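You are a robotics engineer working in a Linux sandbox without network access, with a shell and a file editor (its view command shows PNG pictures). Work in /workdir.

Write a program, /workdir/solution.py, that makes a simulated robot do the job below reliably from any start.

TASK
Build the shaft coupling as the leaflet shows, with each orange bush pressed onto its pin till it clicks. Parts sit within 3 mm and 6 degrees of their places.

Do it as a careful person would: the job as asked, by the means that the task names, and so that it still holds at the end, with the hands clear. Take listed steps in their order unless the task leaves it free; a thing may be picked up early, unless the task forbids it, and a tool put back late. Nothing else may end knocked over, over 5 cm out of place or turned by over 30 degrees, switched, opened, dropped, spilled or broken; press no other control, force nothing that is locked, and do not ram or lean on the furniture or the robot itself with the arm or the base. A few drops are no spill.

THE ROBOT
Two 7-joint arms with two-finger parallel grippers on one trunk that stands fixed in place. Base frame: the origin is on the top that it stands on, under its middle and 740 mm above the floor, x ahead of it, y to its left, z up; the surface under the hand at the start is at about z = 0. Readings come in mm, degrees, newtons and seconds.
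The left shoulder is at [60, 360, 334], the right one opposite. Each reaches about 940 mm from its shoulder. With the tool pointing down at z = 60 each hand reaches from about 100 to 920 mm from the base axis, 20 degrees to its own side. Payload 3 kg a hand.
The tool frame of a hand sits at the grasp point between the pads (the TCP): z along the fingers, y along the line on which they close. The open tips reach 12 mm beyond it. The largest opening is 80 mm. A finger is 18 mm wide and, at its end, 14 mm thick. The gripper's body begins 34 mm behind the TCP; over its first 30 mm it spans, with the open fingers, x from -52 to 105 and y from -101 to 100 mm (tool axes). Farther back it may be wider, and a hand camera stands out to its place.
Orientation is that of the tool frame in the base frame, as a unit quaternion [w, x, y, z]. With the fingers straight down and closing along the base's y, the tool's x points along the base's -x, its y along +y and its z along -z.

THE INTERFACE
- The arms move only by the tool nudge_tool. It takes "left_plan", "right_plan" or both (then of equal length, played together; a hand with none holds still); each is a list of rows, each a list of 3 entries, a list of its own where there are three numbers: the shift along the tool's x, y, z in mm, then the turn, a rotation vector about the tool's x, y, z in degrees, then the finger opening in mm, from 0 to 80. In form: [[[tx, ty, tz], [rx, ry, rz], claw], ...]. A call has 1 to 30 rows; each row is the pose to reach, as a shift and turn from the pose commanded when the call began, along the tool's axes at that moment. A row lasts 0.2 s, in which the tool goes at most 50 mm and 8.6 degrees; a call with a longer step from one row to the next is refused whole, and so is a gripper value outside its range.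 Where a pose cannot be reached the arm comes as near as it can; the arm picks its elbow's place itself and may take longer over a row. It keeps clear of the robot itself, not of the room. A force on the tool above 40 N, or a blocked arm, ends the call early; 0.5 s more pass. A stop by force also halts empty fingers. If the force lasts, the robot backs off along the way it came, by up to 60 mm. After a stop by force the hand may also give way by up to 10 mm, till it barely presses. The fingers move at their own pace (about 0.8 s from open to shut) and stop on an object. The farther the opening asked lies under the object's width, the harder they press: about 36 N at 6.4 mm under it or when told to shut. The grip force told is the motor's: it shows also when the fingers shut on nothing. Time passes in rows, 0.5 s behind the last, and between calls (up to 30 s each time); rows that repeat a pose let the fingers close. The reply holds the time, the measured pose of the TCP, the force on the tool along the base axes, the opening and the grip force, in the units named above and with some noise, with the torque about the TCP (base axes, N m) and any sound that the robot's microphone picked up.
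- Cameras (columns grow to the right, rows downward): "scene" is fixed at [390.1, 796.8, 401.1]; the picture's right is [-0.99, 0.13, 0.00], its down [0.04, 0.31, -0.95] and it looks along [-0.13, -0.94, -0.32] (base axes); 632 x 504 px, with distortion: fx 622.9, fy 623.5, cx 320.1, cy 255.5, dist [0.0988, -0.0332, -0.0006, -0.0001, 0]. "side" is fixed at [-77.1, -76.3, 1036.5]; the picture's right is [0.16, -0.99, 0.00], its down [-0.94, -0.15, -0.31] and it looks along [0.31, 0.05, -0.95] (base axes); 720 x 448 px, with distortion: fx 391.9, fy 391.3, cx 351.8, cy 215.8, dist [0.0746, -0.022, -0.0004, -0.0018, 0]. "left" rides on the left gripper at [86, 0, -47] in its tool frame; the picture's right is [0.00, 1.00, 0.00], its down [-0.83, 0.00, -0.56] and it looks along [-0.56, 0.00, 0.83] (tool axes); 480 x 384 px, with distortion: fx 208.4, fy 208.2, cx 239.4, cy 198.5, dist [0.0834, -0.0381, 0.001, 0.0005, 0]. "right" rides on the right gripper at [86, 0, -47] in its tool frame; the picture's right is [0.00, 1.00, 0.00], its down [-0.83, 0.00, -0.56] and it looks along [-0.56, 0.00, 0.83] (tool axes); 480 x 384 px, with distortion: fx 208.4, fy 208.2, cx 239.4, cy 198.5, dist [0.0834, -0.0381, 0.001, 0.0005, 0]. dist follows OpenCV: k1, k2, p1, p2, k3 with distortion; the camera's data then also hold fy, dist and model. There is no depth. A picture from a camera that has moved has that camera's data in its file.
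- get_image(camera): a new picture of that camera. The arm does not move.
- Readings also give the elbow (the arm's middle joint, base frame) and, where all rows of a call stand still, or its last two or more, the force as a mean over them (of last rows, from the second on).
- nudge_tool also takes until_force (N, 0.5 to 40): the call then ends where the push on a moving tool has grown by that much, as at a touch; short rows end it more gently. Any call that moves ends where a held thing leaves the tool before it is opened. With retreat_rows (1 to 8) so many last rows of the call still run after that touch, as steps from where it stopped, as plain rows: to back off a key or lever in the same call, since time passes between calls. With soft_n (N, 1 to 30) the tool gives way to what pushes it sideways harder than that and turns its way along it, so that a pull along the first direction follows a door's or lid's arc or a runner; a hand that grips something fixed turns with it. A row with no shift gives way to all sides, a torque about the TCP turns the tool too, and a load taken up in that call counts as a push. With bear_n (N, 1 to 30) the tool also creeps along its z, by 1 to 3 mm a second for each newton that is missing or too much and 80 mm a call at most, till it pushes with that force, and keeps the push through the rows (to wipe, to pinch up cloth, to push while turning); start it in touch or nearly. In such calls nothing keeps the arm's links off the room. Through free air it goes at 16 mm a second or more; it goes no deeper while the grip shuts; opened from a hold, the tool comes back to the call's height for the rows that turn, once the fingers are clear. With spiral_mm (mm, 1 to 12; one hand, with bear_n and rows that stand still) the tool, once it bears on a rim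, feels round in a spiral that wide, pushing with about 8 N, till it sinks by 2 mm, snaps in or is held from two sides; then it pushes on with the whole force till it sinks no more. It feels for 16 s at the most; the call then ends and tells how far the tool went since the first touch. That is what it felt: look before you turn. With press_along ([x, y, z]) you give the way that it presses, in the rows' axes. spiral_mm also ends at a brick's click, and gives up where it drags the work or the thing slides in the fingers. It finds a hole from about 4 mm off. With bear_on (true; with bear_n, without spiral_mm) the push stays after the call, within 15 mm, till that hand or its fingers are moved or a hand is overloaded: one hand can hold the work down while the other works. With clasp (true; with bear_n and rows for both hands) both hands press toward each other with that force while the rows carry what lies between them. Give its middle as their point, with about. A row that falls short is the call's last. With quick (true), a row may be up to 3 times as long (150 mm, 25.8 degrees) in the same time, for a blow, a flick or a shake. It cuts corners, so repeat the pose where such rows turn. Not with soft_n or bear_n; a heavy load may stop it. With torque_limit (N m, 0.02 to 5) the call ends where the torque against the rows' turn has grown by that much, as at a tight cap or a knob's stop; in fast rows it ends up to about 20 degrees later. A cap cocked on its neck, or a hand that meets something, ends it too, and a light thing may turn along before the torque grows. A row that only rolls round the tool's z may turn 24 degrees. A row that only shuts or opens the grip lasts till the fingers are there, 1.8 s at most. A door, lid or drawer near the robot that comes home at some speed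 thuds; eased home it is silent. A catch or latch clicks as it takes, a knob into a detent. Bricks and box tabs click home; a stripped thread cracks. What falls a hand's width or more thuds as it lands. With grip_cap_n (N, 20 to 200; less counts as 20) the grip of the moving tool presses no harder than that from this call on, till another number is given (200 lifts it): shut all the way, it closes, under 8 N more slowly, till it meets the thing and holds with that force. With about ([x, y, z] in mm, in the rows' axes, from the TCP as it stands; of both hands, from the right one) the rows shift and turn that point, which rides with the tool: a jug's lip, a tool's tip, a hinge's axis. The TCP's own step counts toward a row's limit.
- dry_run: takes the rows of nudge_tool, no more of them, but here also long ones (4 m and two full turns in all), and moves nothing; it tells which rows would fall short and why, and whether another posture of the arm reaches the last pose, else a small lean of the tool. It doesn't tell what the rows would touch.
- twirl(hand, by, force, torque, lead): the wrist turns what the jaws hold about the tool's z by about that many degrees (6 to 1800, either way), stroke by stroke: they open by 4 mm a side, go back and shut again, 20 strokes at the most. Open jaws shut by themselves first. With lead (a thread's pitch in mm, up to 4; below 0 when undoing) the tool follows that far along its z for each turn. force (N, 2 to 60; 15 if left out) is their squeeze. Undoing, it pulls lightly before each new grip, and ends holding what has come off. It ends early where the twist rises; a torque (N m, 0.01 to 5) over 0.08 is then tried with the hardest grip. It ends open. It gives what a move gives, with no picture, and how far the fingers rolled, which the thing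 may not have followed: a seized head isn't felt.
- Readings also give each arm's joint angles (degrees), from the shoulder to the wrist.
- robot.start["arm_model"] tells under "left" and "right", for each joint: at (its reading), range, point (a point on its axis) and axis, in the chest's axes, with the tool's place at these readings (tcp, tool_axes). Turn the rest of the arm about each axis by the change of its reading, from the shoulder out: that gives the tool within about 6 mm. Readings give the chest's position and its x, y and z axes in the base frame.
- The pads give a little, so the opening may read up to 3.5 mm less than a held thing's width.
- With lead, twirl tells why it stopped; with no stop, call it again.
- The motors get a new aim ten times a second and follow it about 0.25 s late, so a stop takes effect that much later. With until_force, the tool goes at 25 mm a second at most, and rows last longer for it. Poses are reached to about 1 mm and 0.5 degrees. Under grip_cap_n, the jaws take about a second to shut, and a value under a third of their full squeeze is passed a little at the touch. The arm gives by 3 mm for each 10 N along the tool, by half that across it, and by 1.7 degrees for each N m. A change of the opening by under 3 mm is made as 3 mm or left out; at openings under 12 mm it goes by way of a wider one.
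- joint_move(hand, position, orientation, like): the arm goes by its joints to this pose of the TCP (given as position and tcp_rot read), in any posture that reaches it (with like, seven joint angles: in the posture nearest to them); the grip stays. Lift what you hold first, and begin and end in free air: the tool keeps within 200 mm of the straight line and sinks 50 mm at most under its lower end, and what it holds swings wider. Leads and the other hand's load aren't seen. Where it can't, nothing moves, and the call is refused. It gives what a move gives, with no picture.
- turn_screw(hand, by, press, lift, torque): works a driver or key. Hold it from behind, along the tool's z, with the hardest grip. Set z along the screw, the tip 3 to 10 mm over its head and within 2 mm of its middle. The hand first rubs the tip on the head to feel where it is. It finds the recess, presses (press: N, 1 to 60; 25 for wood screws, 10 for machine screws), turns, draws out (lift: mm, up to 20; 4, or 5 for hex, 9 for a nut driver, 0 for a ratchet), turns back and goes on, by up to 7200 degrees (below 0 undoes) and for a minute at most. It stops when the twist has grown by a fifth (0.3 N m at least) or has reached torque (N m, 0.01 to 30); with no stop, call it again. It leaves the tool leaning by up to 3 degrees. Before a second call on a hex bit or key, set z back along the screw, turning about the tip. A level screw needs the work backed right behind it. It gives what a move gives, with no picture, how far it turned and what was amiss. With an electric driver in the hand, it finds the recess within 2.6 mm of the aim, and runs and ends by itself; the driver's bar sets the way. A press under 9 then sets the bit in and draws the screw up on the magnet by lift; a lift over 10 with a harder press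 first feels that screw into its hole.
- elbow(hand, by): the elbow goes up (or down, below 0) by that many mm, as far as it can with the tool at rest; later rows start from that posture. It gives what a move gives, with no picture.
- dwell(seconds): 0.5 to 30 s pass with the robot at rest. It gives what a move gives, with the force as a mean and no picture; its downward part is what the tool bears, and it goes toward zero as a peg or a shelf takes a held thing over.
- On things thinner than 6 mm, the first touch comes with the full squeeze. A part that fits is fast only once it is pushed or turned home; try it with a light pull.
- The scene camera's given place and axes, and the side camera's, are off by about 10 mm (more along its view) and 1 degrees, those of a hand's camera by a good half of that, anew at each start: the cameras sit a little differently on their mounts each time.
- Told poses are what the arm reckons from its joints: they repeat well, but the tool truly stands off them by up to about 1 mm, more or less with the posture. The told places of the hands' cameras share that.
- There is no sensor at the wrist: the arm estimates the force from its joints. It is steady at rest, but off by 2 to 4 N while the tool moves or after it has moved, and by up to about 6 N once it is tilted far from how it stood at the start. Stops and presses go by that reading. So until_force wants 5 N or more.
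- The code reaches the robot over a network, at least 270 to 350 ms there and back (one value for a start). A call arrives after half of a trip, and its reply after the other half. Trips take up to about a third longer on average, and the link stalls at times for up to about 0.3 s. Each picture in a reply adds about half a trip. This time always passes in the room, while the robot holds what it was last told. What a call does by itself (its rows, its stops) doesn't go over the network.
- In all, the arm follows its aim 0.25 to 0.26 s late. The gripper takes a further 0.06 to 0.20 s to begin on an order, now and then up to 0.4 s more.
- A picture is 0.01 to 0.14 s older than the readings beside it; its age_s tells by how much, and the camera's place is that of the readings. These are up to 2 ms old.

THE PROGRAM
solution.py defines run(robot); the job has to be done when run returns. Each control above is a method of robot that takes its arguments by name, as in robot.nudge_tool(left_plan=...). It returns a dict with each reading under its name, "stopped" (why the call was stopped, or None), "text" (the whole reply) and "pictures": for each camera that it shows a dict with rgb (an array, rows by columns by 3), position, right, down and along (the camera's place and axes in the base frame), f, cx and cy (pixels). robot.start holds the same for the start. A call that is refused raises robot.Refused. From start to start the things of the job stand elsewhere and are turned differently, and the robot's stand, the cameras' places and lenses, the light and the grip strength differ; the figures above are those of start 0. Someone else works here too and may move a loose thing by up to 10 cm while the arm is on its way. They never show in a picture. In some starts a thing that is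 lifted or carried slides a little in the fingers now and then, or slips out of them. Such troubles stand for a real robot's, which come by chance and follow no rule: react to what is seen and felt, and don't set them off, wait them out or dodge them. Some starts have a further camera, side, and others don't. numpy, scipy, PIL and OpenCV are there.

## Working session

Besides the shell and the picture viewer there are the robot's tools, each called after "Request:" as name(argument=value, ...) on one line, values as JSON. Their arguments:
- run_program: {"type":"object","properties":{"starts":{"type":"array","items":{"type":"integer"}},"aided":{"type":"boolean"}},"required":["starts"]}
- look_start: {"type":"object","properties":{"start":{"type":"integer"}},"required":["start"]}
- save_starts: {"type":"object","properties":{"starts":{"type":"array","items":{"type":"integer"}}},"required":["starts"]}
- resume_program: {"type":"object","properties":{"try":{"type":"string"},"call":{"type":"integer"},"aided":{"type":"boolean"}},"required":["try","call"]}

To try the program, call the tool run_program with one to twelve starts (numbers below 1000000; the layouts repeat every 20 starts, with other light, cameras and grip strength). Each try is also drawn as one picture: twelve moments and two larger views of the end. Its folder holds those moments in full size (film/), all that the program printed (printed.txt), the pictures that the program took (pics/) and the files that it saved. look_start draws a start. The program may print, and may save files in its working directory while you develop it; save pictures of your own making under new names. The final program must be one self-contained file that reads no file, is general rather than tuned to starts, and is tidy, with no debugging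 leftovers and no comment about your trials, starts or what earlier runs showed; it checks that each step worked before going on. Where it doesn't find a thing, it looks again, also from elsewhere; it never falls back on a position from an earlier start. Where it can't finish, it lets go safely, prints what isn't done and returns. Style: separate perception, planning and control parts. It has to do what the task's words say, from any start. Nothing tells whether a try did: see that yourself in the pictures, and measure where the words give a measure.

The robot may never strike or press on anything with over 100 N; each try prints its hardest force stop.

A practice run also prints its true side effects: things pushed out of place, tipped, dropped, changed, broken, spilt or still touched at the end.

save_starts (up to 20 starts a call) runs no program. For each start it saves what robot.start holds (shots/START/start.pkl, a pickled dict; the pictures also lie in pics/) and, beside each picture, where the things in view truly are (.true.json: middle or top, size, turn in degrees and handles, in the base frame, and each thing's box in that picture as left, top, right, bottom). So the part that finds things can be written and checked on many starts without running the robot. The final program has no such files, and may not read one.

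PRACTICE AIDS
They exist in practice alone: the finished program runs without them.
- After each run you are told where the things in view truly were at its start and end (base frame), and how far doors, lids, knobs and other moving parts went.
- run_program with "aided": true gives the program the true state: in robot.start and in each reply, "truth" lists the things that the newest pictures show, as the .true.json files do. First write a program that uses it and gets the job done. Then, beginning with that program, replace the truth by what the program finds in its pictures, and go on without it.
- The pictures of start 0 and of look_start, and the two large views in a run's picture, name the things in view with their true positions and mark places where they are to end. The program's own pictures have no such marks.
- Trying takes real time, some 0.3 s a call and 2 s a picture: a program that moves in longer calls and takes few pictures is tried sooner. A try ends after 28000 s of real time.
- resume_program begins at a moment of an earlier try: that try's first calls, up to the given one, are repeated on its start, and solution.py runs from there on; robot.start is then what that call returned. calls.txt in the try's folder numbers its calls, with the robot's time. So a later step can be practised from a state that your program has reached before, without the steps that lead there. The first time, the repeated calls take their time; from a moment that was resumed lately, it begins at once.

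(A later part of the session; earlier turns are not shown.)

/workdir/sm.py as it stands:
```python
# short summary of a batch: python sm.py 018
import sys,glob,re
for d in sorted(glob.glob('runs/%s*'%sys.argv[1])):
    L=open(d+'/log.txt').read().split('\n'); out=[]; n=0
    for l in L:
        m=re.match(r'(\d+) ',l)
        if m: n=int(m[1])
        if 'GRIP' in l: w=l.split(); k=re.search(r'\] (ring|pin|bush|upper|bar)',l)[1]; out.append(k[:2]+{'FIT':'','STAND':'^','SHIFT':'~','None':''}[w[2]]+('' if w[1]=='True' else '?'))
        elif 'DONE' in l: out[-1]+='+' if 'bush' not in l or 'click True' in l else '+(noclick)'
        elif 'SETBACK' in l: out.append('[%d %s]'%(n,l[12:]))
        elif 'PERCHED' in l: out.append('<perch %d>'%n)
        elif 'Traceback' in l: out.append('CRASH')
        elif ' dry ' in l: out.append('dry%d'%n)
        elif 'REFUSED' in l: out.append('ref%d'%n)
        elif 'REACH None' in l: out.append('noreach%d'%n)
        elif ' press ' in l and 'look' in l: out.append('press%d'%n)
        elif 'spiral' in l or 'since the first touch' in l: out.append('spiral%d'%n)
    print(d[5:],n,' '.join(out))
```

Request:
run_program(starts=[60,62,64,65,67,70,76,78,77,79], aided=true)

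```text
start 60: the program ran to its end; ended at 860 s after 414 calls; force stops 0; side effects: none; picture: runs/019_start60/film.png
truly, at the start (base frame, mm): brass distance ring middle [381.0, -46.0, 4.0], turned -140.0 degrees; drive pin middle [361.0, 282.0, 24.0], turned -99.0 degrees; drive pin middle [408.0, 149.0, 20.0], turned 140.0 degrees; drive pin middle [151.0, -27.0, 20.0], turned -126.0 degrees; drive pin middle [437.0, -115.0, 20.0], turned 49.0 degrees; drive pin middle [373.0, 46.0, 20.0], turned -40.0 degrees; drive pin middle [173.0, 252.0, 20.0], turned -97.0 degrees; upper coupling half middle [410.0, -331.0, 22.0], turned 99.0 degrees; line-up bar middle [328.0, 99.0, 47.0], turned 53.0 degrees; orange bush middle [105.0, -228.0, 9.0], turned -23.0 degrees; orange bush middle [363.0, -240.0, 9.0], turned 167.0 degrees; orange bush middle [276.0, -246.0, 9.0], turned -78.0 degrees; orange bush middle [440.0, 3.0, 9.0], turned -106.0 degrees; orange bush middle [178.0, -278.0, 9.0], turned -89.0 degrees; orange bush middle [233.0, -184.0, 9.0], turned 179.0 degrees; leaflet middle [589.0, -35.0, 133.0], turned -95.0 degrees
truly, at the end (base frame, mm): brass distance ring middle [280.0, -39.0, 54.0], turned -137.0 degrees; drive pin middle [249.0, -23.0, 55.0], turned -42.0 degrees; drive pin middle [310.0, -21.0, 55.0], turned 8.0 degrees; drive pin middle [311.0, -56.0, 55.0], turned -154.0 degrees; drive pin middle [250.0, -58.0, 55.0], turned -50.0 degrees; drive pin middle [281.0, -74.0, 55.0], turned -73.0 degrees; drive pin middle [279.0, -4.0, 55.0], turned 24.0 degrees; upper coupling half middle [280.0, -40.0, 80.0], turned -88.0 degrees; line-up bar middle [280.0, -40.0, 74.0], turned 129.0 degrees; orange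 bush middle [279.0, -4.0, 66.0], turned -64.0 degrees; orange bush middle [310.0, -21.0, 66.0], turned 81.0 degrees; orange bush middle [311.0, -56.0, 66.0], turned -30.0 degrees; orange bush middle [249.0, -23.0, 66.0], turned -104.0 degrees; orange bush middle [250.0, -58.0, 66.0], turned -177.0 degrees; orange bush middle [281.0, -74.0, 66.0], turned 151.0 degrees
Setback: a pin slipped out of the hand.
The coupling is built.
calls 414 views 116 real 1047 s cpu 113

start 62: the program ran to its end; ended at 1531 s after 710 calls; force stops 1, the hardest at 40 N; side effects: none; picture: runs/019_start62/film.png
truly, at the start (base frame, mm): brass distance ring middle [270.0, -185.0, 4.0], turned -40.0 degrees; drive pin middle [432.0, 42.0, 20.0], turned -161.0 degrees; drive pin middle [450.0, -111.0, 20.0], turned -83.0 degrees; drive pin middle [260.0, 259.0, 20.0], turned -43.0 degrees; drive pin middle [122.0, -63.0, 20.0], turned 145.0 degrees; drive pin middle [354.0, 40.0, 20.0], turned 144.0 degrees; drive pin middle [368.0, 229.0, 20.0], turned -173.0 degrees; upper coupling half middle [202.0, -448.0, 22.0], turned 105.0 degrees; line-up bar middle [541.0, 217.0, 47.0], turned 91.0 degrees; orange bush middle [183.0, -64.0, 9.0], turned 177.0 degrees; orange bush middle [391.0, -338.0, 9.0], turned 105.0 degrees; orange bush middle [473.0, -394.0, 9.0], turned -133.0 degrees; orange bush middle [409.0, -129.0, 9.0], turned 33.0 degrees; orange bush middle [191.0, -325.0, 9.0], turned -61.0 degrees; orange bush middle [459.0, -268.0, 9.0], turned 0.0 degrees; leaflet middle [641.0, -181.0, 133.0], turned -89.0 degrees
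truly, at the end (base frame, mm): brass distance ring middle [331.0, -89.0, 54.0], turned -24.0 degrees; drive pin middle [361.0, -107.0, 55.0], turned -172.0 degrees; drive pin middle [300.0, -73.0, 55.0], turned -142.0 degrees; drive pin middle [361.0, -72.0, 55.0], turned 136.0 degrees; drive pin middle [331.0, -125.0, 55.0], turned 19.0 degrees; drive pin middle [330.0, -55.0, 55.0], turned 172.0 degrees; drive pin middle [301.0, -108.0, 55.0], turned -113.0 degrees; upper coupling half middle [331.0, -90.0, 80.0], turned -150.0 degrees; line-up bar middle [331.0, -90.0, 74.0], turned 124.0 degrees; orange bush middle [361.0, -72.0, 66.0], turned 142.0 degrees; orange bush middle [361.0, -107.0, 66.0], turned -105.0 degrees; orange bush middle [330.0, -55.0, 66.0], turned 16.0 degrees; orange bush middle [300.0, -73.0, 66.0], turned -86.0 degrees; orange bush middle [331.0, -125.0, 66.0], turned -75.0 degrees; orange bush middle [301.0, -108.0, 66.0], turned -119.0 degrees; yellow tray middle [295.0, 900.0, 13.0], turned -93.0 degrees
Setback: a pin slipped out of the hand.
Setback: a pin slipped out of the hand.
The coupling is built.
calls 710 views 191 real 1480 s cpu 185

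start 64: the program ran to its end; ended at 833 s after 388 calls; force stops 0; side effects: none; picture: runs/019_start64/film.png
truly, at the start (base frame, mm): brass distance ring middle [119.0, -10.0, 4.0], turned 55.0 degrees; drive pin middle [436.0, 168.0, 20.0], turned -54.0 degrees; drive pin middle [365.0, 120.0, 20.0], turned 55.0 degrees; drive pin middle [256.0, 109.0, 20.0], turned 46.0 degrees; drive pin middle [194.0, 113.0, 20.0], turned -131.0 degrees; drive pin middle [430.0, 315.0, 20.0], turned 127.0 degrees; drive pin middle [389.0, -6.0, 20.0], turned 154.0 degrees; upper coupling half middle [393.0, -286.0, 22.0], turned -116.0 degrees; line-up bar middle [127.0, 77.0, 47.0], turned -37.0 degrees; orange bush middle [93.0, -222.0, 9.0], turned -112.0 degrees; orange bush middle [412.0, -108.0, 9.0], turned -21.0 degrees; orange bush middle [324.0, -72.0, 9.0], turned 41.0 degrees; orange bush middle [380.0, 72.0, 9.0], turned -47.0 degrees; orange bush middle [37.0, -129.0, 9.0], turned -73.0 degrees; orange bush middle [211.0, -136.0, 9.0], turned 136.0 degrees; leaflet middle [578.0, 30.0, 133.0], turned -90.0 degrees
truly, at the end (base frame, mm): brass distance ring middle [281.0, 9.0, 54.0], turned 25.0 degrees; drive pin middle [280.0, -26.0, 55.0], turned -115.0 degrees; drive pin middle [281.0, 44.0, 55.0], turned 43.0 degrees; drive pin middle [250.0, 27.0, 55.0], turned -59.0 degrees; drive pin middle [311.0, -8.0, 55.0], turned -56.0 degrees; drive pin middle [311.0, 27.0, 55.0], turned -38.0 degrees; drive pin middle [250.0, -8.0, 55.0], turned 171.0 degrees; upper coupling half middle [280.0, 9.0, 80.0], turned -90.0 degrees; line-up bar middle [280.0, 9.0, 74.0], turned -7.0 degrees; orange bush middle [250.0, 27.0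, 66.0], turned -131.0 degrees; orange bush middle [280.0, -26.0, 66.0], turned -140.0 degrees; orange bush middle [311.0, 27.0, 66.0], turned 72.0 degrees; orange bush middle [250.0, -8.0, 66.0], turned -33.0 degrees; orange bush middle [311.0, -8.0, 66.0], turned -90.0 degrees; orange bush middle [281.0, 44.0, 66.0], turned 60.0 degrees
The coupling is built.
calls 388 views 111 real 1088 s cpu 119

start 65: the program ran to its end; ended at 1041 s after 487 calls; force stops 0; side effects: none; picture: runs/019_start65/film.png
truly, at the start (base frame, mm): brass distance ring middle [342.0, 407.0, 4.0], turned -78.0 degrees; drive pin middle [429.0, 133.0, 20.0], turned -20.0 degrees; drive pin middle [336.0, 406.0, 20.0], turned 172.0 degrees; drive pin middle [339.0, -122.0, 20.0], turned 150.0 degrees; drive pin middle [229.0, 125.0, 20.0], turned 81.0 degrees; drive pin middle [431.0, 375.0, 20.0], turned 8.0 degrees; drive pin middle [472.0, 197.0, 20.0], turned -164.0 degrees; upper coupling half middle [361.0, -314.0, 22.0], turned 154.0 degrees; line-up bar middle [558.0, 324.0, 47.0], turned -131.0 degrees; orange bush middle [434.0, -63.0, 9.0], turned 137.0 degrees; orange bush middle [238.0, -93.0, 9.0], turned 93.0 degrees; orange bush middle [341.0, -75.0, 9.0], turned 122.0 degrees; orange bush middle [244.0, -348.0, 9.0], turned -53.0 degrees; orange bush middle [427.0, 93.0, 9.0], turned 101.0 degrees; orange bush middle [203.0, -36.0, 9.0], turned -69.0 degrees; leaflet middle [618.0, -22.0, 133.0], turned -85.0 degrees
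truly, at the end (base frame, mm): brass distance ring middle [331.0, 9.0, 54.0], turned 102.0 degrees; drive pin middle [300.0, -8.0, 55.0], turned -6.0 degrees; drive pin middle [300.0, 27.0, 55.0], turned 6.0 degrees; drive pin middle [361.0, -8.0, 55.0], turned -46.0 degrees; drive pin middle [361.0, 27.0, 55.0], turned -94.0 degrees; drive pin middle [331.0, 44.0, 55.0], turned -128.0 degrees; drive pin middle [331.0, -26.0, 55.0], turned -80.0 degrees; upper coupling half middle [331.0, 10.0, 80.0], turned 150.0 degrees; line-up bar middle [331.0, 10.0, 74.0], turned 93.0 degrees; orange bush middle [331.0, -26.0, 66.0], turned -180.0 degrees; orange bush middle [300.0, 27.0, 66.0], turned -130.0 degrees; orange bush middle [331.0, 44.0, 66.0], turned 179.0 degrees; orange bush middle [361.0, -8.0, 66.0], turned -146.0 degrees; orange bush middle [361.0, 27.0, 66.0], turned -121.0 degrees; orange bush middle [300.0, -8.0, 66.0], turned -25.0 degrees
Setback: a pin slipped out of the hand.
Setback: a bush is not where it seemed.
The coupling is built.
calls 487 views 135 real 1212 s cpu 128

start 67: the program ran to its end; ended at 977 s after 460 calls; force stops 0; side effects: none; picture: runs/019_start67/film.png
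truly, at the start (base frame, mm): brass distance ring middle [317.0, 109.0, 4.0], turned -148.0 degrees; drive pin middle [170.0, 266.0, 20.0], turned -134.0 degrees; drive pin middle [453.0, 51.0, 20.0], turned -163.0 degrees; drive pin middle [146.0, 106.0, 20.0], turned -131.0 degrees; drive pin middle [254.0, 86.0, 20.0], turned -106.0 degrees; drive pin middle [341.0, -95.0, 20.0], turned 146.0 degrees; drive pin middle [493.0, 356.0, 20.0], turned 160.0 degrees; upper coupling half middle [388.0, -213.0, 22.0], turned 112.0 degrees; line-up bar middle [387.0, 134.0, 47.0], turned -103.0 degrees; orange bush middle [213.0, -247.0, 9.0], turned 155.0 degrees; orange bush middle [171.0, -176.0, 9.0], turned 25.0 degrees; orange bush middle [206.0, -28.0, 9.0], turned 175.0 degrees; orange bush middle [75.0, -146.0, 9.0], turned -144.0 degrees; orange bush middle [494.0, -209.0, 9.0], turned -36.0 degrees; orange bush middle [265.0, -71.0, 9.0], turned -47.0 degrees; leaflet middle [622.0, 123.0, 133.0], turned -89.0 degrees
truly, at the end (base frame, mm): brass distance ring middle [331.0, 12.0, 56.0], turned 146.0 degrees; drive pin middle [329.0, -25.0, 55.0], turned -164.0 degrees; drive pin middle [300.0, 28.0, 55.0], turned -61.0 degrees; drive pin middle [299.0, -7.0, 55.0], turned -166.0 degrees; drive pin middle [360.0, -9.0, 55.0], turned -49.0 degrees; drive pin middle [361.0, 26.0, 55.0], turned 12.0 degrees; drive pin middle [331.0, 45.0, 55.0], turned 24.0 degrees; upper coupling half middle [331.0, 11.0, 82.0], turned 89.0 degrees; line-up bar middle [331.0, 10.0, 76.0], turned -164.0 degrees; orange bush middle [361.0, 26.0, 66.0], turned -147.0 degrees; orange bush middle [329.0, -25.0, 66.0], turned 114.0 degrees; orange bush middle [360.0, -9.0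, 66.0], turned 159.0 degrees; orange bush middle [300.0, 28.0, 66.0], turned -58.0 degrees; orange bush middle [331.0, 45.0, 66.0], turned -125.0 degrees; orange bush middle [299.0, -7.0, 66.0], turned 57.0 degrees
Setback: the fingers missed a ring.
The coupling is built.
calls 460 views 125 real 1121 s cpu 125

start 70: the program ran to its end; ended at 844 s after 398 calls; force stops 0; side effects: none; picture: runs/019_start70/film.png
truly, at the start (base frame, mm): brass distance ring middle [448.0, 203.0, 4.0], turned -14.0 degrees; drive pin middle [430.0, -164.0, 20.0], turned -56.0 degrees; drive pin middle [312.0, -281.0, 20.0], turned -27.0 degrees; drive pin middle [218.0, -216.0, 20.0], turned -111.0 degrees; drive pin middle [242.0, 77.0, 20.0], turned -134.0 degrees; drive pin middle [199.0, -75.0, 20.0], turned -26.0 degrees; drive pin middle [356.0, 159.0, 20.0], turned 40.0 degrees; upper coupling half middle [365.0, -375.0, 22.0], turned 17.0 degrees; line-up bar middle [552.0, 71.0, 47.0], turned 130.0 degrees; orange bush middle [231.0, -122.0, 9.0], turned -119.0 degrees; orange bush middle [323.0, -80.0, 9.0], turned -113.0 degrees; orange bush middle [340.0, -480.0, 9.0], turned 20.0 degrees; orange bush middle [165.0, -171.0, 9.0], turned -148.0 degrees; orange bush middle [118.0, -238.0, 9.0], turned 76.0 degrees; orange bush middle [185.0, -492.0, 9.0], turned -51.0 degrees; leaflet middle [556.0, -228.0, 133.0], turned -90.0 degrees
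truly, at the end (base frame, mm): brass distance ring middle [331.0, -190.0, 54.0], turned -44.0 degrees; drive pin middle [331.0, -156.0, 55.0], turned 172.0 degrees; drive pin middle [330.0, -226.0, 55.0], turned -178.0 degrees; drive pin middle [300.0, -208.0, 55.0], turned -51.0 degrees; drive pin middle [361.0, -209.0, 55.0], turned 165.0 degrees; drive pin middle [300.0, -173.0, 55.0], turned -23.0 degrees; drive pin middle [361.0, -174.0, 55.0], turned -122.0 degrees; upper coupling half middle [331.0, -191.0, 80.0], turned 29.0 degrees; line-up bar middle [331.0, -190.0, 74.0], turned 98.0 degrees; orange bush middle [330.0, -226.0, 66.0], turned 168.0 degrees; orange bush middle [361.0, -174.0, 66.0], turned -55.0 degrees; orange bush middle [361.0, -209.0, 66.0], turned 110.0 degrees; orange bush middle [331.0, -156.0, 66.0], turned -105.0 degrees; orange bush middle [300.0, -208.0, 66.0], turned -46.0 degrees; orange bush middle [300.0, -173.0, 66.0], turned 53.0 degrees
The coupling is built.
calls 398 views 111 real 1091 s cpu 116

start 76: the program ran to its end; ended at 1004 s after 457 calls; force stops 0; side effects: none; picture: runs/019_start76/film.png
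truly, at the start (base frame, mm): brass distance ring middle [136.0, 230.0, 4.0], turned -174.0 degrees; drive pin middle [244.0, 431.0, 20.0], turned 171.0 degrees; drive pin middle [503.0, 386.0, 20.0], turned 55.0 degrees; drive pin middle [173.0, -53.0, 20.0], turned -40.0 degrees; drive pin middle [381.0, 151.0, 20.0], turned 12.0 degrees; drive pin middle [387.0, 217.0, 20.0], turned 149.0 degrees; drive pin middle [343.0, -62.0, 20.0], turned 52.0 degrees; upper coupling half middle [248.0, -225.0, 22.0], turned 169.0 degrees; line-up bar middle [383.0, 36.0, 47.0], turned -35.0 degrees; orange bush middle [207.0, 192.0, 9.0], turned 85.0 degrees; orange bush middle [112.0, -147.0, 9.0], turned -119.0 degrees; orange bush middle [278.0, -54.0, 9.0], turned 52.0 degrees; orange bush middle [275.0, 145.0, 9.0], turned -16.0 degrees; orange bush middle [108.0, -246.0, 9.0], turned 37.0 degrees; orange bush middle [392.0, -169.0, 9.0], turned 98.0 degrees; leaflet middle [570.0, 46.0, 133.0], turned -97.0 degrees
truly, at the end (base frame, mm): brass distance ring middle [280.0, 60.0, 54.0], turned 143.0 degrees; drive pin middle [309.0, 79.0, 55.0], turned -84.0 degrees; drive pin middle [248.0, 77.0, 55.0], turned 145.0 degrees; drive pin middle [310.0, 43.0, 55.0], turned 157.0 degrees; drive pin middle [249.0, 42.0, 55.0], turned 17.0 degrees; drive pin middle [280.0, 25.0, 55.0], turned 151.0 degrees; drive pin middle [278.0, 95.0, 55.0], turned 99.0 degrees; upper coupling half middle [279.0, 60.0, 80.0], turned -148.0 degrees; line-up bar middle [279.0, 60.0, 74.0], turned -35.0 degrees; orange bush middle [248.0, 77.0, 66.0], turned -3.0 degrees; orange bush middle [309.0, 79.0, 66.0], turned -149.0 degrees; orange bush middle [280.0, 25.0, 66.0], turned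 85.0 degrees; orange bush middle [278.0, 95.0, 66.0], turned -104.0 degrees; orange bush middle [249.0, 42.0, 66.0], turned 164.0 degrees; orange bush middle [310.0, 43.0, 66.0], turned 69.0 degrees; brown box lid flap middle [215.0, -904.0, 2.0], turned to 0.0 degrees (shut 90.0, open 0.0)
truly, parts that move: brown box lid flap turns from 90 (shut) to 0 (open) degrees: 0 at the start, 0 to 0 on the way, 0 at the end
Setback: a bush is not where it seemed.
The coupling is built.
calls 457 views 123 real 1152 s cpu 138

start 78: the program ran to its end; ended at 1247 s after 568 calls; force stops 0; side effects: none; picture: runs/019_start78/film.png
truly, at the start (base frame, mm): brass distance ring middle [131.0, 242.0, 4.0], turned -123.0 degrees; drive pin middle [455.0, 20.0, 20.0], turned -29.0 degrees; drive pin middle [415.0, 211.0, 9.0], turned 0.0 degrees; drive pin middle [266.0, -66.0, 20.0], turned 91.0 degrees; drive pin middle [414.0, 104.0, 20.0], turned -136.0 degrees; drive pin middle [247.0, 101.0, 20.0], turned 156.0 degrees; drive pin middle [446.0, -25.0, 20.0], turned 146.0 degrees; upper coupling half middle [318.0, -392.0, 22.0], turned 67.0 degrees; line-up bar middle [394.0, 153.0, 47.0], turned 68.0 degrees; orange bush middle [392.0, -208.0, 9.0], turned 174.0 degrees; orange bush middle [400.0, -71.0, 9.0], turned -116.0 degrees; orange bush middle [215.0, -98.0, 9.0], turned 138.0 degrees; orange bush middle [475.0, 123.0, 9.0], turned 110.0 degrees; orange bush middle [274.0, -159.0, 9.0], turned -179.0 degrees; orange bush middle [346.0, -257.0, 9.0], turned -58.0 degrees; leaflet middle [644.0, 43.0, 133.0], turned -87.0 degrees
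truly, at the end (base frame, mm): brass distance ring middle [330.0, 11.0, 54.0], turned -2.0 degrees; drive pin middle [331.0, -24.0, 55.0], turned 34.0 degrees; drive pin middle [329.0, 46.0, 55.0], turned 151.0 degrees; drive pin middle [360.0, 29.0, 55.0], turned -43.0 degrees; drive pin middle [361.0, -6.0, 55.0], turned -92.0 degrees; drive pin middle [300.0, -7.0, 55.0], turned 146.0 degrees; drive pin middle [299.0, 28.0, 55.0], turned 90.0 degrees; upper coupling half middle [331.0, 11.0, 80.0], turned -89.0 degrees; line-up bar middle [331.0, 11.0, 74.0], turned 69.0 degrees; orange bush middle [331.0, -24.0, 66.0], turned 116.0 degrees; orange bush middle [361.0, -6.0, 66.0], turned 2.0 degrees; orange bush middle [299.0, 28.0, 66.0], turned 92.0 degrees; orange bush middle [360.0, 29.0, 66.0], turned 174.0 degrees; orange bush middle [300.0, -7.0, 66.0], turned -161.0 degrees; orange bush middle [329.0, 46.0, 66.0], turned 63.0 degrees
Setback: a pin slipped out of the hand.
Setback: a pin has less room than it seemed.
Setback: a pin slipped out of the hand.
Setback: a upper half slipped out of the hand.
The coupling is built.
calls 568 views 156 real 1253 s cpu 157

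start 77: the program ran to its end; ended at 1957 s after 865 calls; force stops 2, the hardest at 40 N; side effects: none; picture: runs/019_start77/film.png
truly, at the start (base frame, mm): brass distance ring middle [170.0, 243.0, 4.0], turned -127.0 degrees; drive pin middle [446.0, 141.0, 20.0], turned 72.0 degrees; drive pin middle [203.0, -95.0, 20.0], turned -119.0 degrees; drive pin middle [299.0, 371.0, 20.0], turned 135.0 degrees; drive pin middle [409.0, 158.0, 20.0], turned -154.0 degrees; drive pin middle [455.0, -48.0, 20.0], turned 32.0 degrees; drive pin middle [243.0, 359.0, 20.0], turned 75.0 degrees; upper coupling half middle [383.0, -199.0, 22.0], turned 52.0 degrees; line-up bar middle [388.0, 207.0, 47.0], turned -150.0 degrees; orange bush middle [391.0, 100.0, 9.0], turned -29.0 degrees; orange bush middle [161.0, -212.0, 9.0], turned -62.0 degrees; orange bush middle [360.0, -307.0, 9.0], turned 153.0 degrees; orange bush middle [400.0, -378.0, 9.0], turned -158.0 degrees; orange bush middle [288.0, -102.0, 9.0], turned -82.0 degrees; orange bush middle [298.0, 91.0, 9.0], turned 121.0 degrees; leaflet middle [625.0, -64.0, 133.0], turned -93.0 degrees
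truly, at the end (base frame, mm): brass distance ring middle [330.0, 10.0, 54.0], turned -35.0 degrees; drive pin middle [299.0, -8.0, 55.0], turned -47.0 degrees; drive pin middle [299.0, 27.0, 55.0], turned -112.0 degrees; drive pin middle [330.0, -25.0, 55.0], turned 105.0 degrees; drive pin middle [330.0, 45.0, 55.0], turned 51.0 degrees; drive pin middle [360.0, 27.0, 55.0], turned 36.0 degrees; drive pin middle [360.0, -8.0, 55.0], turned 90.0 degrees; upper coupling half middle [383.0, -199.0, 22.0], turned 52.0 degrees; line-up bar middle [388.0, 207.0, 47.0], turned -150.0 degrees; orange bush middle [299.0, 27.0, 66.0], turned -134.0 degrees; orange bush middle [360.0, 27.0, 66.0], turned -77.0 degrees; orange bush middle [330.0, -25.0, 66.0], turned -132.0 degrees; orange bush middle [299.0, -8.0, 66.0], turned 20.0 degrees; orange bush middle [360.0, -8.0, 66.0], turned -153.0 degrees; orange bush middle [181.0, -113.0, 9.0], turned 60.0 degrees
Setback: a bush slipped out of the hand.
Setback: the fingers missed a bush.
Setback: a bush does not go into its seat.
Setback: the fingers missed a bush.
Setback: a bush does not go into its seat.
Setback: the fingers missed a bush.
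Setback: a bush does not go into its seat.
Setback: a bush does not go into its seat.
Setback: the fingers missed a bush.
Setback: the fingers missed a bush.
Setback: the fingers missed a bush.
Setback: a bush does not go into its seat.
Setback: the fingers missed a bush.
Setback: the fingers missed a bush.
Setback: a bush does not go into its seat.
DEV: time limit
Not done: 1 x bush not fitted, 1 x upper half not fitted, 1 x bar not fitted.
calls 865 views 246 real 2611 s cpu 208

start 79: the program ran to its end; ended at 837 s after 398 calls; force stops 0; side effects: none; picture: runs/019_start79/film.png
truly, at the start (base frame, mm): brass distance ring middle [440.0, -105.0, 4.0], turned -20.0 degrees; drive pin middle [410.0, -45.0, 20.0], turned -5.0 degrees; drive pin middle [204.0, 278.0, 20.0], turned 81.0 degrees; drive pin middle [133.0, -50.0, 20.0], turned -17.0 degrees; drive pin middle [439.0, 95.0, 20.0], turned 7.0 degrees; drive pin middle [384.0, 42.0, 20.0], turned 24.0 degrees; drive pin middle [335.0, 34.0, 20.0], turned 164.0 degrees; upper coupling half middle [445.0, -364.0, 22.0], turned -37.0 degrees; line-up bar middle [341.0, 275.0, 47.0], turned 167.0 degrees; orange bush middle [422.0, -236.0, 9.0], turned 89.0 degrees; orange bush middle [333.0, -167.0, 9.0], turned -5.0 degrees; orange bush middle [331.0, -243.0, 9.0], turned -133.0 degrees; orange bush middle [468.0, -202.0, 9.0], turned -5.0 degrees; orange bush middle [251.0, -15.0, 9.0], turned -24.0 degrees; orange bush middle [233.0, -372.0, 9.0], turned -9.0 degrees; leaflet middle [646.0, -85.0, 133.0], turned -89.0 degrees
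truly, at the end (base frame, mm): brass distance ring middle [331.0, -90.0, 54.0], turned -34.0 degrees; drive pin middle [331.0, -55.0, 55.0], turned -96.0 degrees; drive pin middle [331.0, -125.0, 55.0], turned 35.0 degrees; drive pin middle [301.0, -73.0, 55.0], turned -4.0 degrees; drive pin middle [361.0, -73.0, 55.0], turned 21.0 degrees; drive pin middle [361.0, -108.0, 55.0], turned -62.0 degrees; drive pin middle [301.0, -108.0, 55.0], turned 150.0 degrees; upper coupling half middle [331.0, -90.0, 80.0], turned -150.0 degrees; line-up bar middle [331.0, -90.0, 74.0], turned 167.0 degrees; orange bush middle [361.0, -73.0, 66.0], turned -1.0 degrees; orange bush middle [331.0, -55.0, 66.0], turned 82.0 degrees; orange bush middle [301.0, -108.0, 66.0], turned 136.0 degrees; orange bush middle [361.0, -108.0, 66.0], turned -92.0 degrees; orange bush middle [301.0, -73.0, 66.0], turned -35.0 degrees; orange bush middle [331.0, -125.0, 66.0], turned -24.0 degrees; yellow tray middle [295.0, 900.0, 13.0], turned -93.0 degrees
The coupling is built.
calls 398 views 112 real 1182 s cpu 104
```

```bash
cd /workdir && cp -r src bak/b019 && python sm.py 019; grep -n "SETBACK" runs/019_start77/log.txt | head -30; grep -n "GRIP\|REACH\|DONE\|SETBACK\|HELD" runs/019_start67/log.txt | head -24
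```

```text
019_start60 414 ri+ pi [81 a pin slipped out of the hand] pi+ pi+ pi+ pi+ pi+ pi+ bu+ bu+ bu+ bu+ bu+ bu+ up+ ba+
019_start62 710 ri+ pi+ pi [109 a pin slipped out of the hand] pi+ pi+ pi+ pi+ pi~ pi~ pi~ pi~ pi~ pi~ pi~ pi~ pi~ pi~ [422 a pin slipped out of the hand] pi~ pi^ pi+ bu+ bu spiral553 spiral559+ bu+ bu+ bu spiral635+ bu+ up+ ba+
019_start64 388 ri+ pi+ pi+ pi+ pi+ pi+ pi+ bu+ bu+ bu+ bu+ bu+ bu+ up+ ba+
019_start65 487 pi ri+ pi+ pi+ pi+ pi+ pi [198 a pin slipped out of the hand] pi+ pi^ pi+ bu+ bu spiral327+ bu+ bu+ bu+ [406 a bush is not where it seemed] bu+ up+ ba+
019_start67 460 ri? [61 the fingers missed a ring] ba ri+ pi+ pi+ pi+ pi+ pi+ pi+ bu+ bu+ bu+ bu+(noclick) press357 bu+ bu+ up+ ba spiral455+
019_start70 398 ri+ pi+ pi+ pi+ pi+ pi+ pi+ bu+ bu+ bu+ bu+ bu+ bu+ up+ ba+
019_start76 457 ri+ pi+ pi+ pi+ pi+ pi+ pi+ bu+ bu+ bu+ bu+ bu spiral330+ [345 a bush is not where it seemed] bu^ bu+ up+ ba+
019_start77 865 ri+ pi+ pi+ pi+ pi+ pi+ pi+ bu+ bu spiral252+(noclick) press261 bu+ bu+ bu+ bu [348 a bush slipped out of the hand] bu? [396 the fingers missed a bush] bu spiral429 spiral436 [437 a bush does not go into its seat] bu? [469 the fingers missed a bush] bu spiral506 spiral514 [515 a bush does not go into its seat] bu? [547 the fingers missed a bush] bu spiral580 spiral587 [588 a bush does not go into its seat] bu spiral634 spiral640 [641 a bush does not go into its seat] bu? [673 the fingers missed a bush] bu? [691 the fingers missed a bush] bu? [710 the fingers missed a bush] bu spiral743 spiral749 [750 a bush does not go into its seat] bu? [781 the fingers missed a bush] bu? [800 the fingers missed a bush] bu spiral834 spiral841 [842 a bush does not go into its seat]
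019_start78 568 ri+ pi+ pi+ pi [131 a pin slipped out of the hand] pi+ pi+ pi~ [218 a pin has less room than it seemed] pi~ pi^ pi+ pi~ [310 a pin slipped out of the hand] pi^ pi+ bu+ bu+ bu+ bu+ bu+ bu+ up [506 a upper half slipped out of the hand] up+ ba+
019_start79 398 ri+ pi+ pi+ pi+ pi+ pi+ pi+ bu+(noclick) press226 bu+ bu+ bu+ bu+ bu+ up+ ba+
426:!!! SETBACK a bush slipped out of the hand
483:!!! SETBACK the fingers missed a bush
535:!!! SETBACK a bush does not go into its seat
572:!!! SETBACK the fingers missed a bush
629:!!! SETBACK a bush does not go into its seat
666:!!! SETBACK the fingers missed a bush
718:!!! SETBACK a bush does not go into its seat
784:!!! SETBACK a bush does not go into its seat
821:!!! SETBACK the fingers missed a bush
842:!!! SETBACK the fingers missed a bush
864:!!! SETBACK the fingers missed a bush
915:!!! SETBACK a bush does not go into its seat
951:!!! SETBACK the fingers missed a bush
973:!!! SETBACK the fingers missed a bush
1026:!!! SETBACK a bush does not go into its seat
54:   REACH ('ring', 'right', array([315.4, 112.7,  17.6]), 'yaw 120 tilt 38 cost 6.8', 49, False, 'STAND')
63:   GRIP False None held [-7.3 -0.1 17. ] [ 35.3  -0.  -45.1] ring [316.  112.2   6.1] off [-1.   3.2  2.1] tilt 0/0
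65:!!! SETBACK the fingers missed a ring
76:   REACH ('bar', 'right', array([387.1, 135. ,  90.1]), 'yaw 45 tilt 0 cost 0.2', 44, False, 'FIT')
86:   GRIP True FIT held [-0.5  0.3 89.5] [  0.1  -0.2 -57.3] bar [388.4 135.1  46.6] off [ 1.4  1.1 -0.4] tilt 0/0
89:   REACH ('bar', 'right', array([451.8, 159.7,  89.5]), 'yaw 60 tilt 0 cost 0.1', 40, False, 'FIT')
91:   HELD [-0.5 -0.  89.5] [  0.1  -0.  -57.3] bar [452.1 160.9 165.5] off [ 1.1  1.9 -0.5] tilt 0/0
104:   REACH ('ring', 'right', array([325.9,  95.8,  16. ]), 'yaw -90 tilt 10 cost 1.7', 56, False, 'FIT')
114:   GRIP True FIT held [ 2.   0.3 16.4] [-10.    0.3 -56.4] ring [327.4  93.3   3.6] off [ 0.4 -2.7 -0.4] tilt 0/0
118:   REACH ('ring', 'right', array([330.5,  10.1,  66.8]), 'yaw -135 tilt 10 cost 1.2', 47, False, 'FIT')
120:   HELD [ 2.   0.  16.4] [-10.    0.  -56.4] ring [329.4   9.2 121.9] off [-1.6 -1.8 -0.1] tilt 0/0
124:   HELD [ 2.   0.  16.4] [-10.    0.  -56.4] ring [329.9  10.   64.7] off [-2.1 -2.  -0.3] tilt 0/0
132:   DONE ring [330.1   9.7  54.3] off [-1.9 -3.3 -1.7] tilt 0/5 click False real 358
137:   REACH ('pin', 'left', array([341.3, -96. ,  37.1]), 'yaw -15 tilt 0 cost 0.4', 22, False, 'FIT')
145:   GRIP True FIT held [-0.4 -0.3 37. ] [ -0.2   0.2 -57.3] pin [341.9 -95.5  20. ] off [ 0.9 -0.5  0. ] tilt 0/0
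148:   REACH ('pin', 'left', array([361. ,  27.4,  72.3]), 'yaw -150 tilt 0 cost 0.3', 16, False, 'FIT')
150:   HELD [-0.4 -0.  37. ] [ -0.2   0.  -57.3] pin [360.6  27.4 137.9] off [-0.4 -0.6  0.9] tilt 0/0
154:   HELD [-0.4 -0.  40. ] [ -0.2   0.  -57.3] pin [360.3  27.   74.1] off [-0.7 -1.  -2.9] tilt 0/0
161:   DONE pin [360.8  26.6  55.1] off [-0.2 -0.4  0.1] tilt 0/0 click False real 400
163:   REACH ('pin', 'left', array([453.6,  49.4,  36.9]), 'yaw -135 tilt 0 cost 0.1', 22, False, 'FIT')
172:   GRIP True FIT held [-0.8 -0.1 37. ] [ -0.   -0.1 -57.3] pin [453.1  50.   20. ] off [ 0.1 -1.   0. ] tilt 0/0
175:   REACH ('pin', 'left', array([300.6,  27.4,  72.1]), 'yaw -30 tilt 0 cost 0.8', 16, False, 'FIT')
177:   HELD [-0.8  0.  37. ] [ -0.   -0.  -57.3] pin [301.5  27.3 137.5] off [ 1.5 -0.7 -0.5] tilt 0/0
181:   HELD [-0.8 -0.  37. ] [ -0.   -0.  -57.3] pin [300.5  27.6  77.3] off [ 0.5 -0.4  0.3] tilt 0/0
```

```bash
cd /workdir && sed -n 50,134p runs/019_start67/log.txt | cut -c1-260
```

```text
50 go r calibrate<survey t95 [330.4   9.6 190. ] err [-0.2 -0.8  0.1] F [-0.8, -0.3, 1.0] w 19.8  
   LEAFLET [622.6 123.9 134. ] [622.0, 123.0, 133.0] pits 7 furniture [(295.0, 240.0, 16), (420.0, 291.0, 32), (295.0, 163.0, 7), (295.0, 317.0, 7), (419.0, 258.0, 7), (419.0, 323.0, 7), (330.0, 10.0, 8)]
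   SCENE up(387,-214,23) ri(317,108,4) bu(205,-29,9) bu(265,-71,9) bu(494,-211,9) bu(170,-175,9) bu(212,-246,9) bu(75,-145,9) ba(387,134,47) pi(453,50,19) pi(146,105,20) pi(253,85,20) pi(169,265,20) pi(341,-95,20) pi(492,357,19) built 1 missing []
51 jm r take t129 [315.4 112.7 135.5] err [0.1 0.5 0.2] F [0.0, -1.8, 0.9] w 19.8 q [ 72  28  -1 110 -29  71 -33] dq 2 
   REACH ('ring', 'right', array([315.4, 112.7,  17.6]), 'yaw 120 tilt 38 cost 6.8', 49, False, 'STAND')
53 go r take t131 [315.4 112.7 135.5] err [-0.   0.4  0. ] F [0.0, -1.8, 0.8] w 48.8  
54 look r take view 20
55 go r take t137 [315.7 112.6  31.1] err [-0.5 -0.4  0.4] F [-0.4, -1.1, 0.9] w 48.8  
56 look r take view 21
57 go r take t139 [314.7 114.3  31.1] err [-0.3  0.1  0.6] F [0.0, -1.3, 0.5] w 48.8  
58 go r take t142 [314.7 114.3  17.5] err [-0.2 -0.1  0.4] F [-0.4, -0.8, 0.2] w 48.8  
59 look r take view 22
60 go r grip<take t144 [314.7 114.3  17.5] err [-1.1  1.9  2.5] F [-1.6, 1.4, 4.3] w 0.0  
   GRIP False None held [-7.3 -0.1 17. ] [ 35.3  -0.  -45.1] ring [316.  112.2   6.1] off [-1.   3.2  2.1] tilt 0/0
61 go r take t147 [314.7 114.3  17.5] err [-1.2  2.   2.7] F [-0.1, -1.0, -0.1] w 48.8  
!!! SETBACK the fingers missed a ring
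62 go r rise<recover t150 [314.7 114.3 135.5] err [-0.2 -0.2  0.1] F [0.2, 0.1, 0.4] w 48.8  
63 jm r look_around<recover t153 [313.1  92.2 191.1] err [ 0.  -0.2  0. ] F [-0.4, 0.0, 0.3] w 48.8 q [ 58  19   3 112   0  74   1] dq 1 
64 go r look_around<recover t155 [313.1  92.2 191.1] err [ 0.  -0.1 -0.1] F [-0.4, 0.0, 0.3] w 19.8  
65 look r look_around<recover view 23
66 jm r look_around<recover t159 [421.7 178.3 191.1] err [ 0.1 -0.2  0.2] F [-1.2, -0.1, 0.4] w 19.8 q [55 43  2 73 -2 89 -2] dq 3 
67 look r look_around<recover view 24
68 jm r look_around<recover t162 [292.9 229.3 191.1] err [ 0.7 -0.  -0.3] F [0.5, -1.2, 1.7] w 19.8 q [65 39  3 79  2 86  8] dq 2 
69 look r look_around<recover view 25
   SCENE up(387,-214,23) bu(205,-29,9) bu(265,-71,9) bu(494,-211,9) bu(170,-175,9) bu(212,-246,9) bu(75,-145,9) ba(387,135,47) pi(453,50,19) pi(146,105,20) pi(253,85,20) pi(169,265,20) pi(341,-95,20) pi(492,357,19) ri(326,93,4) built 1 missing []
70 jm r take t178 [387.1 135.  209.3] err [-0.1  0.5  0. ] F [0.7, -0.1, 0.2] w 19.8 q [ 59  16  -2 116   1  48  11] dq 2 
   REACH ('bar', 'right', array([387.1, 135. ,  90.1]), 'yaw 45 tilt 0 cost 0.2', 44, False, 'FIT')
72 go r take t180 [387.1 135.  209.3] err [ 0.1  0.4 -0.1] F [0.7, 0.0, 0.2] w 43.8  
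73 look r take view 26
74 go r take t182 [387.2 133.6 209.3] err [-0.1  1.  -0.2] F [0.5, 0.1, 0.0] w 43.8  
75 go r take t187 [387.2 133.6 113.6] err [-0.3  0.1  0.2] F [-0.6, 0.0, -0.3] w 43.8  
76 look r take view 27
77 go r take t189 [387.9 134.5 113.6] err [-0.1  0.1  0.4] F [-0.7, -0.1, -0.5] w 43.8  
78 go r take t192 [387.9 134.5  89.5] err [ 0.3  0.4 -0. ] F [-1.5, -0.5, 0.5] w 43.8  
79 look r take view 28
80 go r grip<take t195 [387.9 134.5  89.5] err [0.3 0.4 0.1] F [-1.6, -0.7, 0.8] w 29.6  
   GRIP True FIT held [-0.5  0.3 89.5] [  0.1  -0.2 -57.3] bar [388.4 135.1  46.6] off [ 1.4  1.1 -0.4] tilt 0/0
81 go r rise<take t198 [387.9 134.5 209.3] err [-0.4  0.3 -0.5] F [-0.6, -0.7, -2.1] w 29.6  
82 jm r put_down t200 [451.8 159.7 209.3] err [ 0.2  0.8 -0.8] F [-0.4, -0.9, -1.9] w 29.6 q [ 52  25   1 102   0  52  -7] dq 1 
   REACH ('bar', 'right', array([451.8, 159.7,  89.5]), 'yaw 60 tilt 0 cost 0.1', 40, False, 'FIT')
84 look r look_with_load<put_down view 29
   HELD [-0.5 -0.  89.5] [  0.1  -0.  -57.3] bar [452.1 160.9 165.5] off [ 1.1  1.9 -0.5] tilt 0/0
85 go r put_down t207 [451.8 159.7  97.5] err [-0.1  0.5 -0.3] F [-0.9, -0.4, -2.3] w 29.6  
86 go r put_down t210 [451.8 159.7  88. ] err [-0.5  0.3  1.7] F [-0.8, -0.7, 0.7] w 29.6  
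87 go r release<put_down t211 [451.3 160.   89.7] err [-0.1 -0.2  0. ] F [-0.7, -0.7, -1.2] w 29.6  
88 go r release<put_down t213 [451.3 160.   89.7] err [0.1 0.1 0.2] F [-0.6, -0.5, 0.9] w 39.6  
89 go r rise<put_down t216 [451.3 160.  209.3] err [-0.2  0.5  0. ] F [0.3, -0.3, -0.5] w 39.6  
90 jm r look_around t219 [450.9 136.2 191.1] err [0.3 0.7 0.5] F [-1.4, -1.3, 1.2] w 39.6 q [52 39  1 80 -4 86 -6] dq 2 
91 go r look_around t221 [450.9 136.2 191.1] err [0.3 0.6 0.2] F [-1.3, -1.4, 1.2] w 19.8  
92 look r look_around view 30
93 jm r look_around t228 [453.1 183.8 191.1] err [-0.1  0.4 -0.3] F [-0.4, 0.3, 0.1] w 19.8 q [  44   24   10  118   -4   13 -184] dq 5 
94 look r look_around view 31
   SCENE up(387,-214,23) bu(205,-29,9) bu(265,-71,9) bu(494,-211,9) bu(170,-175,9) bu(212,-246,9) bu(75,-145,9) pi(453,49,19) pi(146,105,20) pi(253,85,20) pi(169,265,20) pi(341,-95,20) pi(492,357,19) ri(325,95,4) ba(450,158,46) built 1 missing []
95 jm r take t232 [325.9  95.8 133.9] err [-0.6  0.8 -0.4] F [-0.2, -1.0, 0.9] w 19.8 q [  18   25   43  124  -28   50 -189] dq 1 
   REACH ('ring', 'right', array([325.9,  95.8,  16. ]), 'yaw -90 tilt 10 cost 1.7', 56, False, 'FIT')
97 go r take t235 [325.9  95.8 133.9] err [-0.4  0.8  0.1] F [-0.2, -0.8, 0.8] w 55.6  
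98 look r take view 32
99 go r take t237 [327.   95.1 133.9] err [-0.6  0.3  0.4] F [0.1, -0.6, 0.8] w 55.6  
100 go r take t242 [327.   95.1  29.5] err [-0.2  0.7  0. ] F [-0.5, -0.1, 0.9] w 55.6  
101 look r take view 33
102 go r take t244 [327.   93.6  29.5] err [-0.3 -0.1 -0.3] F [-0.6, 0.4, 1.2] w 55.6  
103 go r take t246 [327.   93.6  15.9] err [-0.   0.5  0.6] F [-0.6, -0.3, 0.4] w 55.6  
104 look r take view 34
105 go r grip<take t249 [327.   93.6  15.9] err [0.1 0.6 0.2] F [-0.2, -0.6, -0.7] w 40.3  
   GRIP True FIT held [ 2.   0.3 16.4] [-10.    0.3 -56.4] ring [327.4  93.3   3.6] off [ 0.4 -2.7 -0.4] tilt 0/0
106 go r rise<take t251 [327.   93.6 133.9] err [-0.7  0.4 -0.3] F [0.0, 0.7, 0.0] w 40.3  
107 jm r seat t253 [365.1 133.5 245.7] err [-0.1  0.2  0.2] F [0.1, 0.8, -0.4] w 40.3 q [  28   13   32  118   -8   52 -185] dq 0 
108 jm r seat t255 [330.5  10.1 134.5] err [-0.5 -0.2 -0.1] F [-1.0, -0.1, 0.3] w 40.3 q [  50    9    4  138    1   42 -172] dq 3 
   REACH ('ring', 'right', array([330.5,  10.1,  66.8]), 'yaw -135 tilt 10 cost 1.2', 47, False, 'FIT')
110 look r look_with_load<seat view 35
   HELD [ 2.   0.  16.4] [-10.    0.  -56.4] ring [329.4   9.2 121.9] off [-1.6 -1.8 -0.1] tilt 0/0
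   SEAT [330.3   9.6  50.4] lower half [330.3   9.6  25.4] off [ 0.3 -0.4 -5.6] tilt 0/0 yaw -0.3
111 go r line_up<seat t260 [330.9  10.2  76.9] err [-0.4  0.4  0.3] F [-1.7, -0.2, 0.5] w 40.3  
112 look r look_with_load<seat view 36
   HELD [ 2.   0.  16.4] [-10.    0.  -56.4] ring [329.9  10.   64.7] off [-2.1 -2.  -0.3] tilt 0/0
   SEAT [330.2   9.7  50.7] lower half [330.2   9.7  25.7] off [ 0.2 -0.3 -5.3] tilt 0/0 yaw -0.1
113 go r line_up<seat t262 [330.9  10.4  74.2] err [-0.2  0.1  0.2] F [-1.3, -0.8, 0.8] w 40.3  
114 go r push_in<seat t264 [330.9  10.4  59.5] err [0.5 1.2 8.1] F [-1.7, -0.5, 1.0] w 40.4  ["stopped in row 8 (right hand): the force on the tool changed by as much as was asked; the commanded pose now lies on the row's line, as far along as t"]
115 go r release<seat t265 [331.4  11.6  67.6] err [0. 0. 0.] F [-1.5, -0.7, 0.8] w 40.4  
116 go r release<seat t267 [331.4  11.6  67.6] err [0. 0. 0.] F [-1.5, -0.7, 0.7] w 47.5  
117 go r rise<seat t269 [331.4  11.6 134.5] err [-0.2 -0.2 -0. ] F [-0.2, -0.6, -0.5] w 47.5  
118 look r confirm<seat view 37
   DONE ring [330.1   9.7  54.3] off [-1.9 -3.3 -1.7] tilt 0/5 click False real 358
119 jm r park<take t276 [ 409.3 -254.1  347.9] err [-0.4  0.5 -0.1] F [0.7, -0.8, 0.8] w 47.5 q [ 46 -37 -26 148 -17  67 -68] dq 1 
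120 jm r park<take t279 [ 307.8 -620.4  331.5] err [-0.2  0.7 -0. ] F [-0.2, -0.4, 1.0] w 47.5 q [ 27 -72 -56 147 -52  91  45] dq 4 
```

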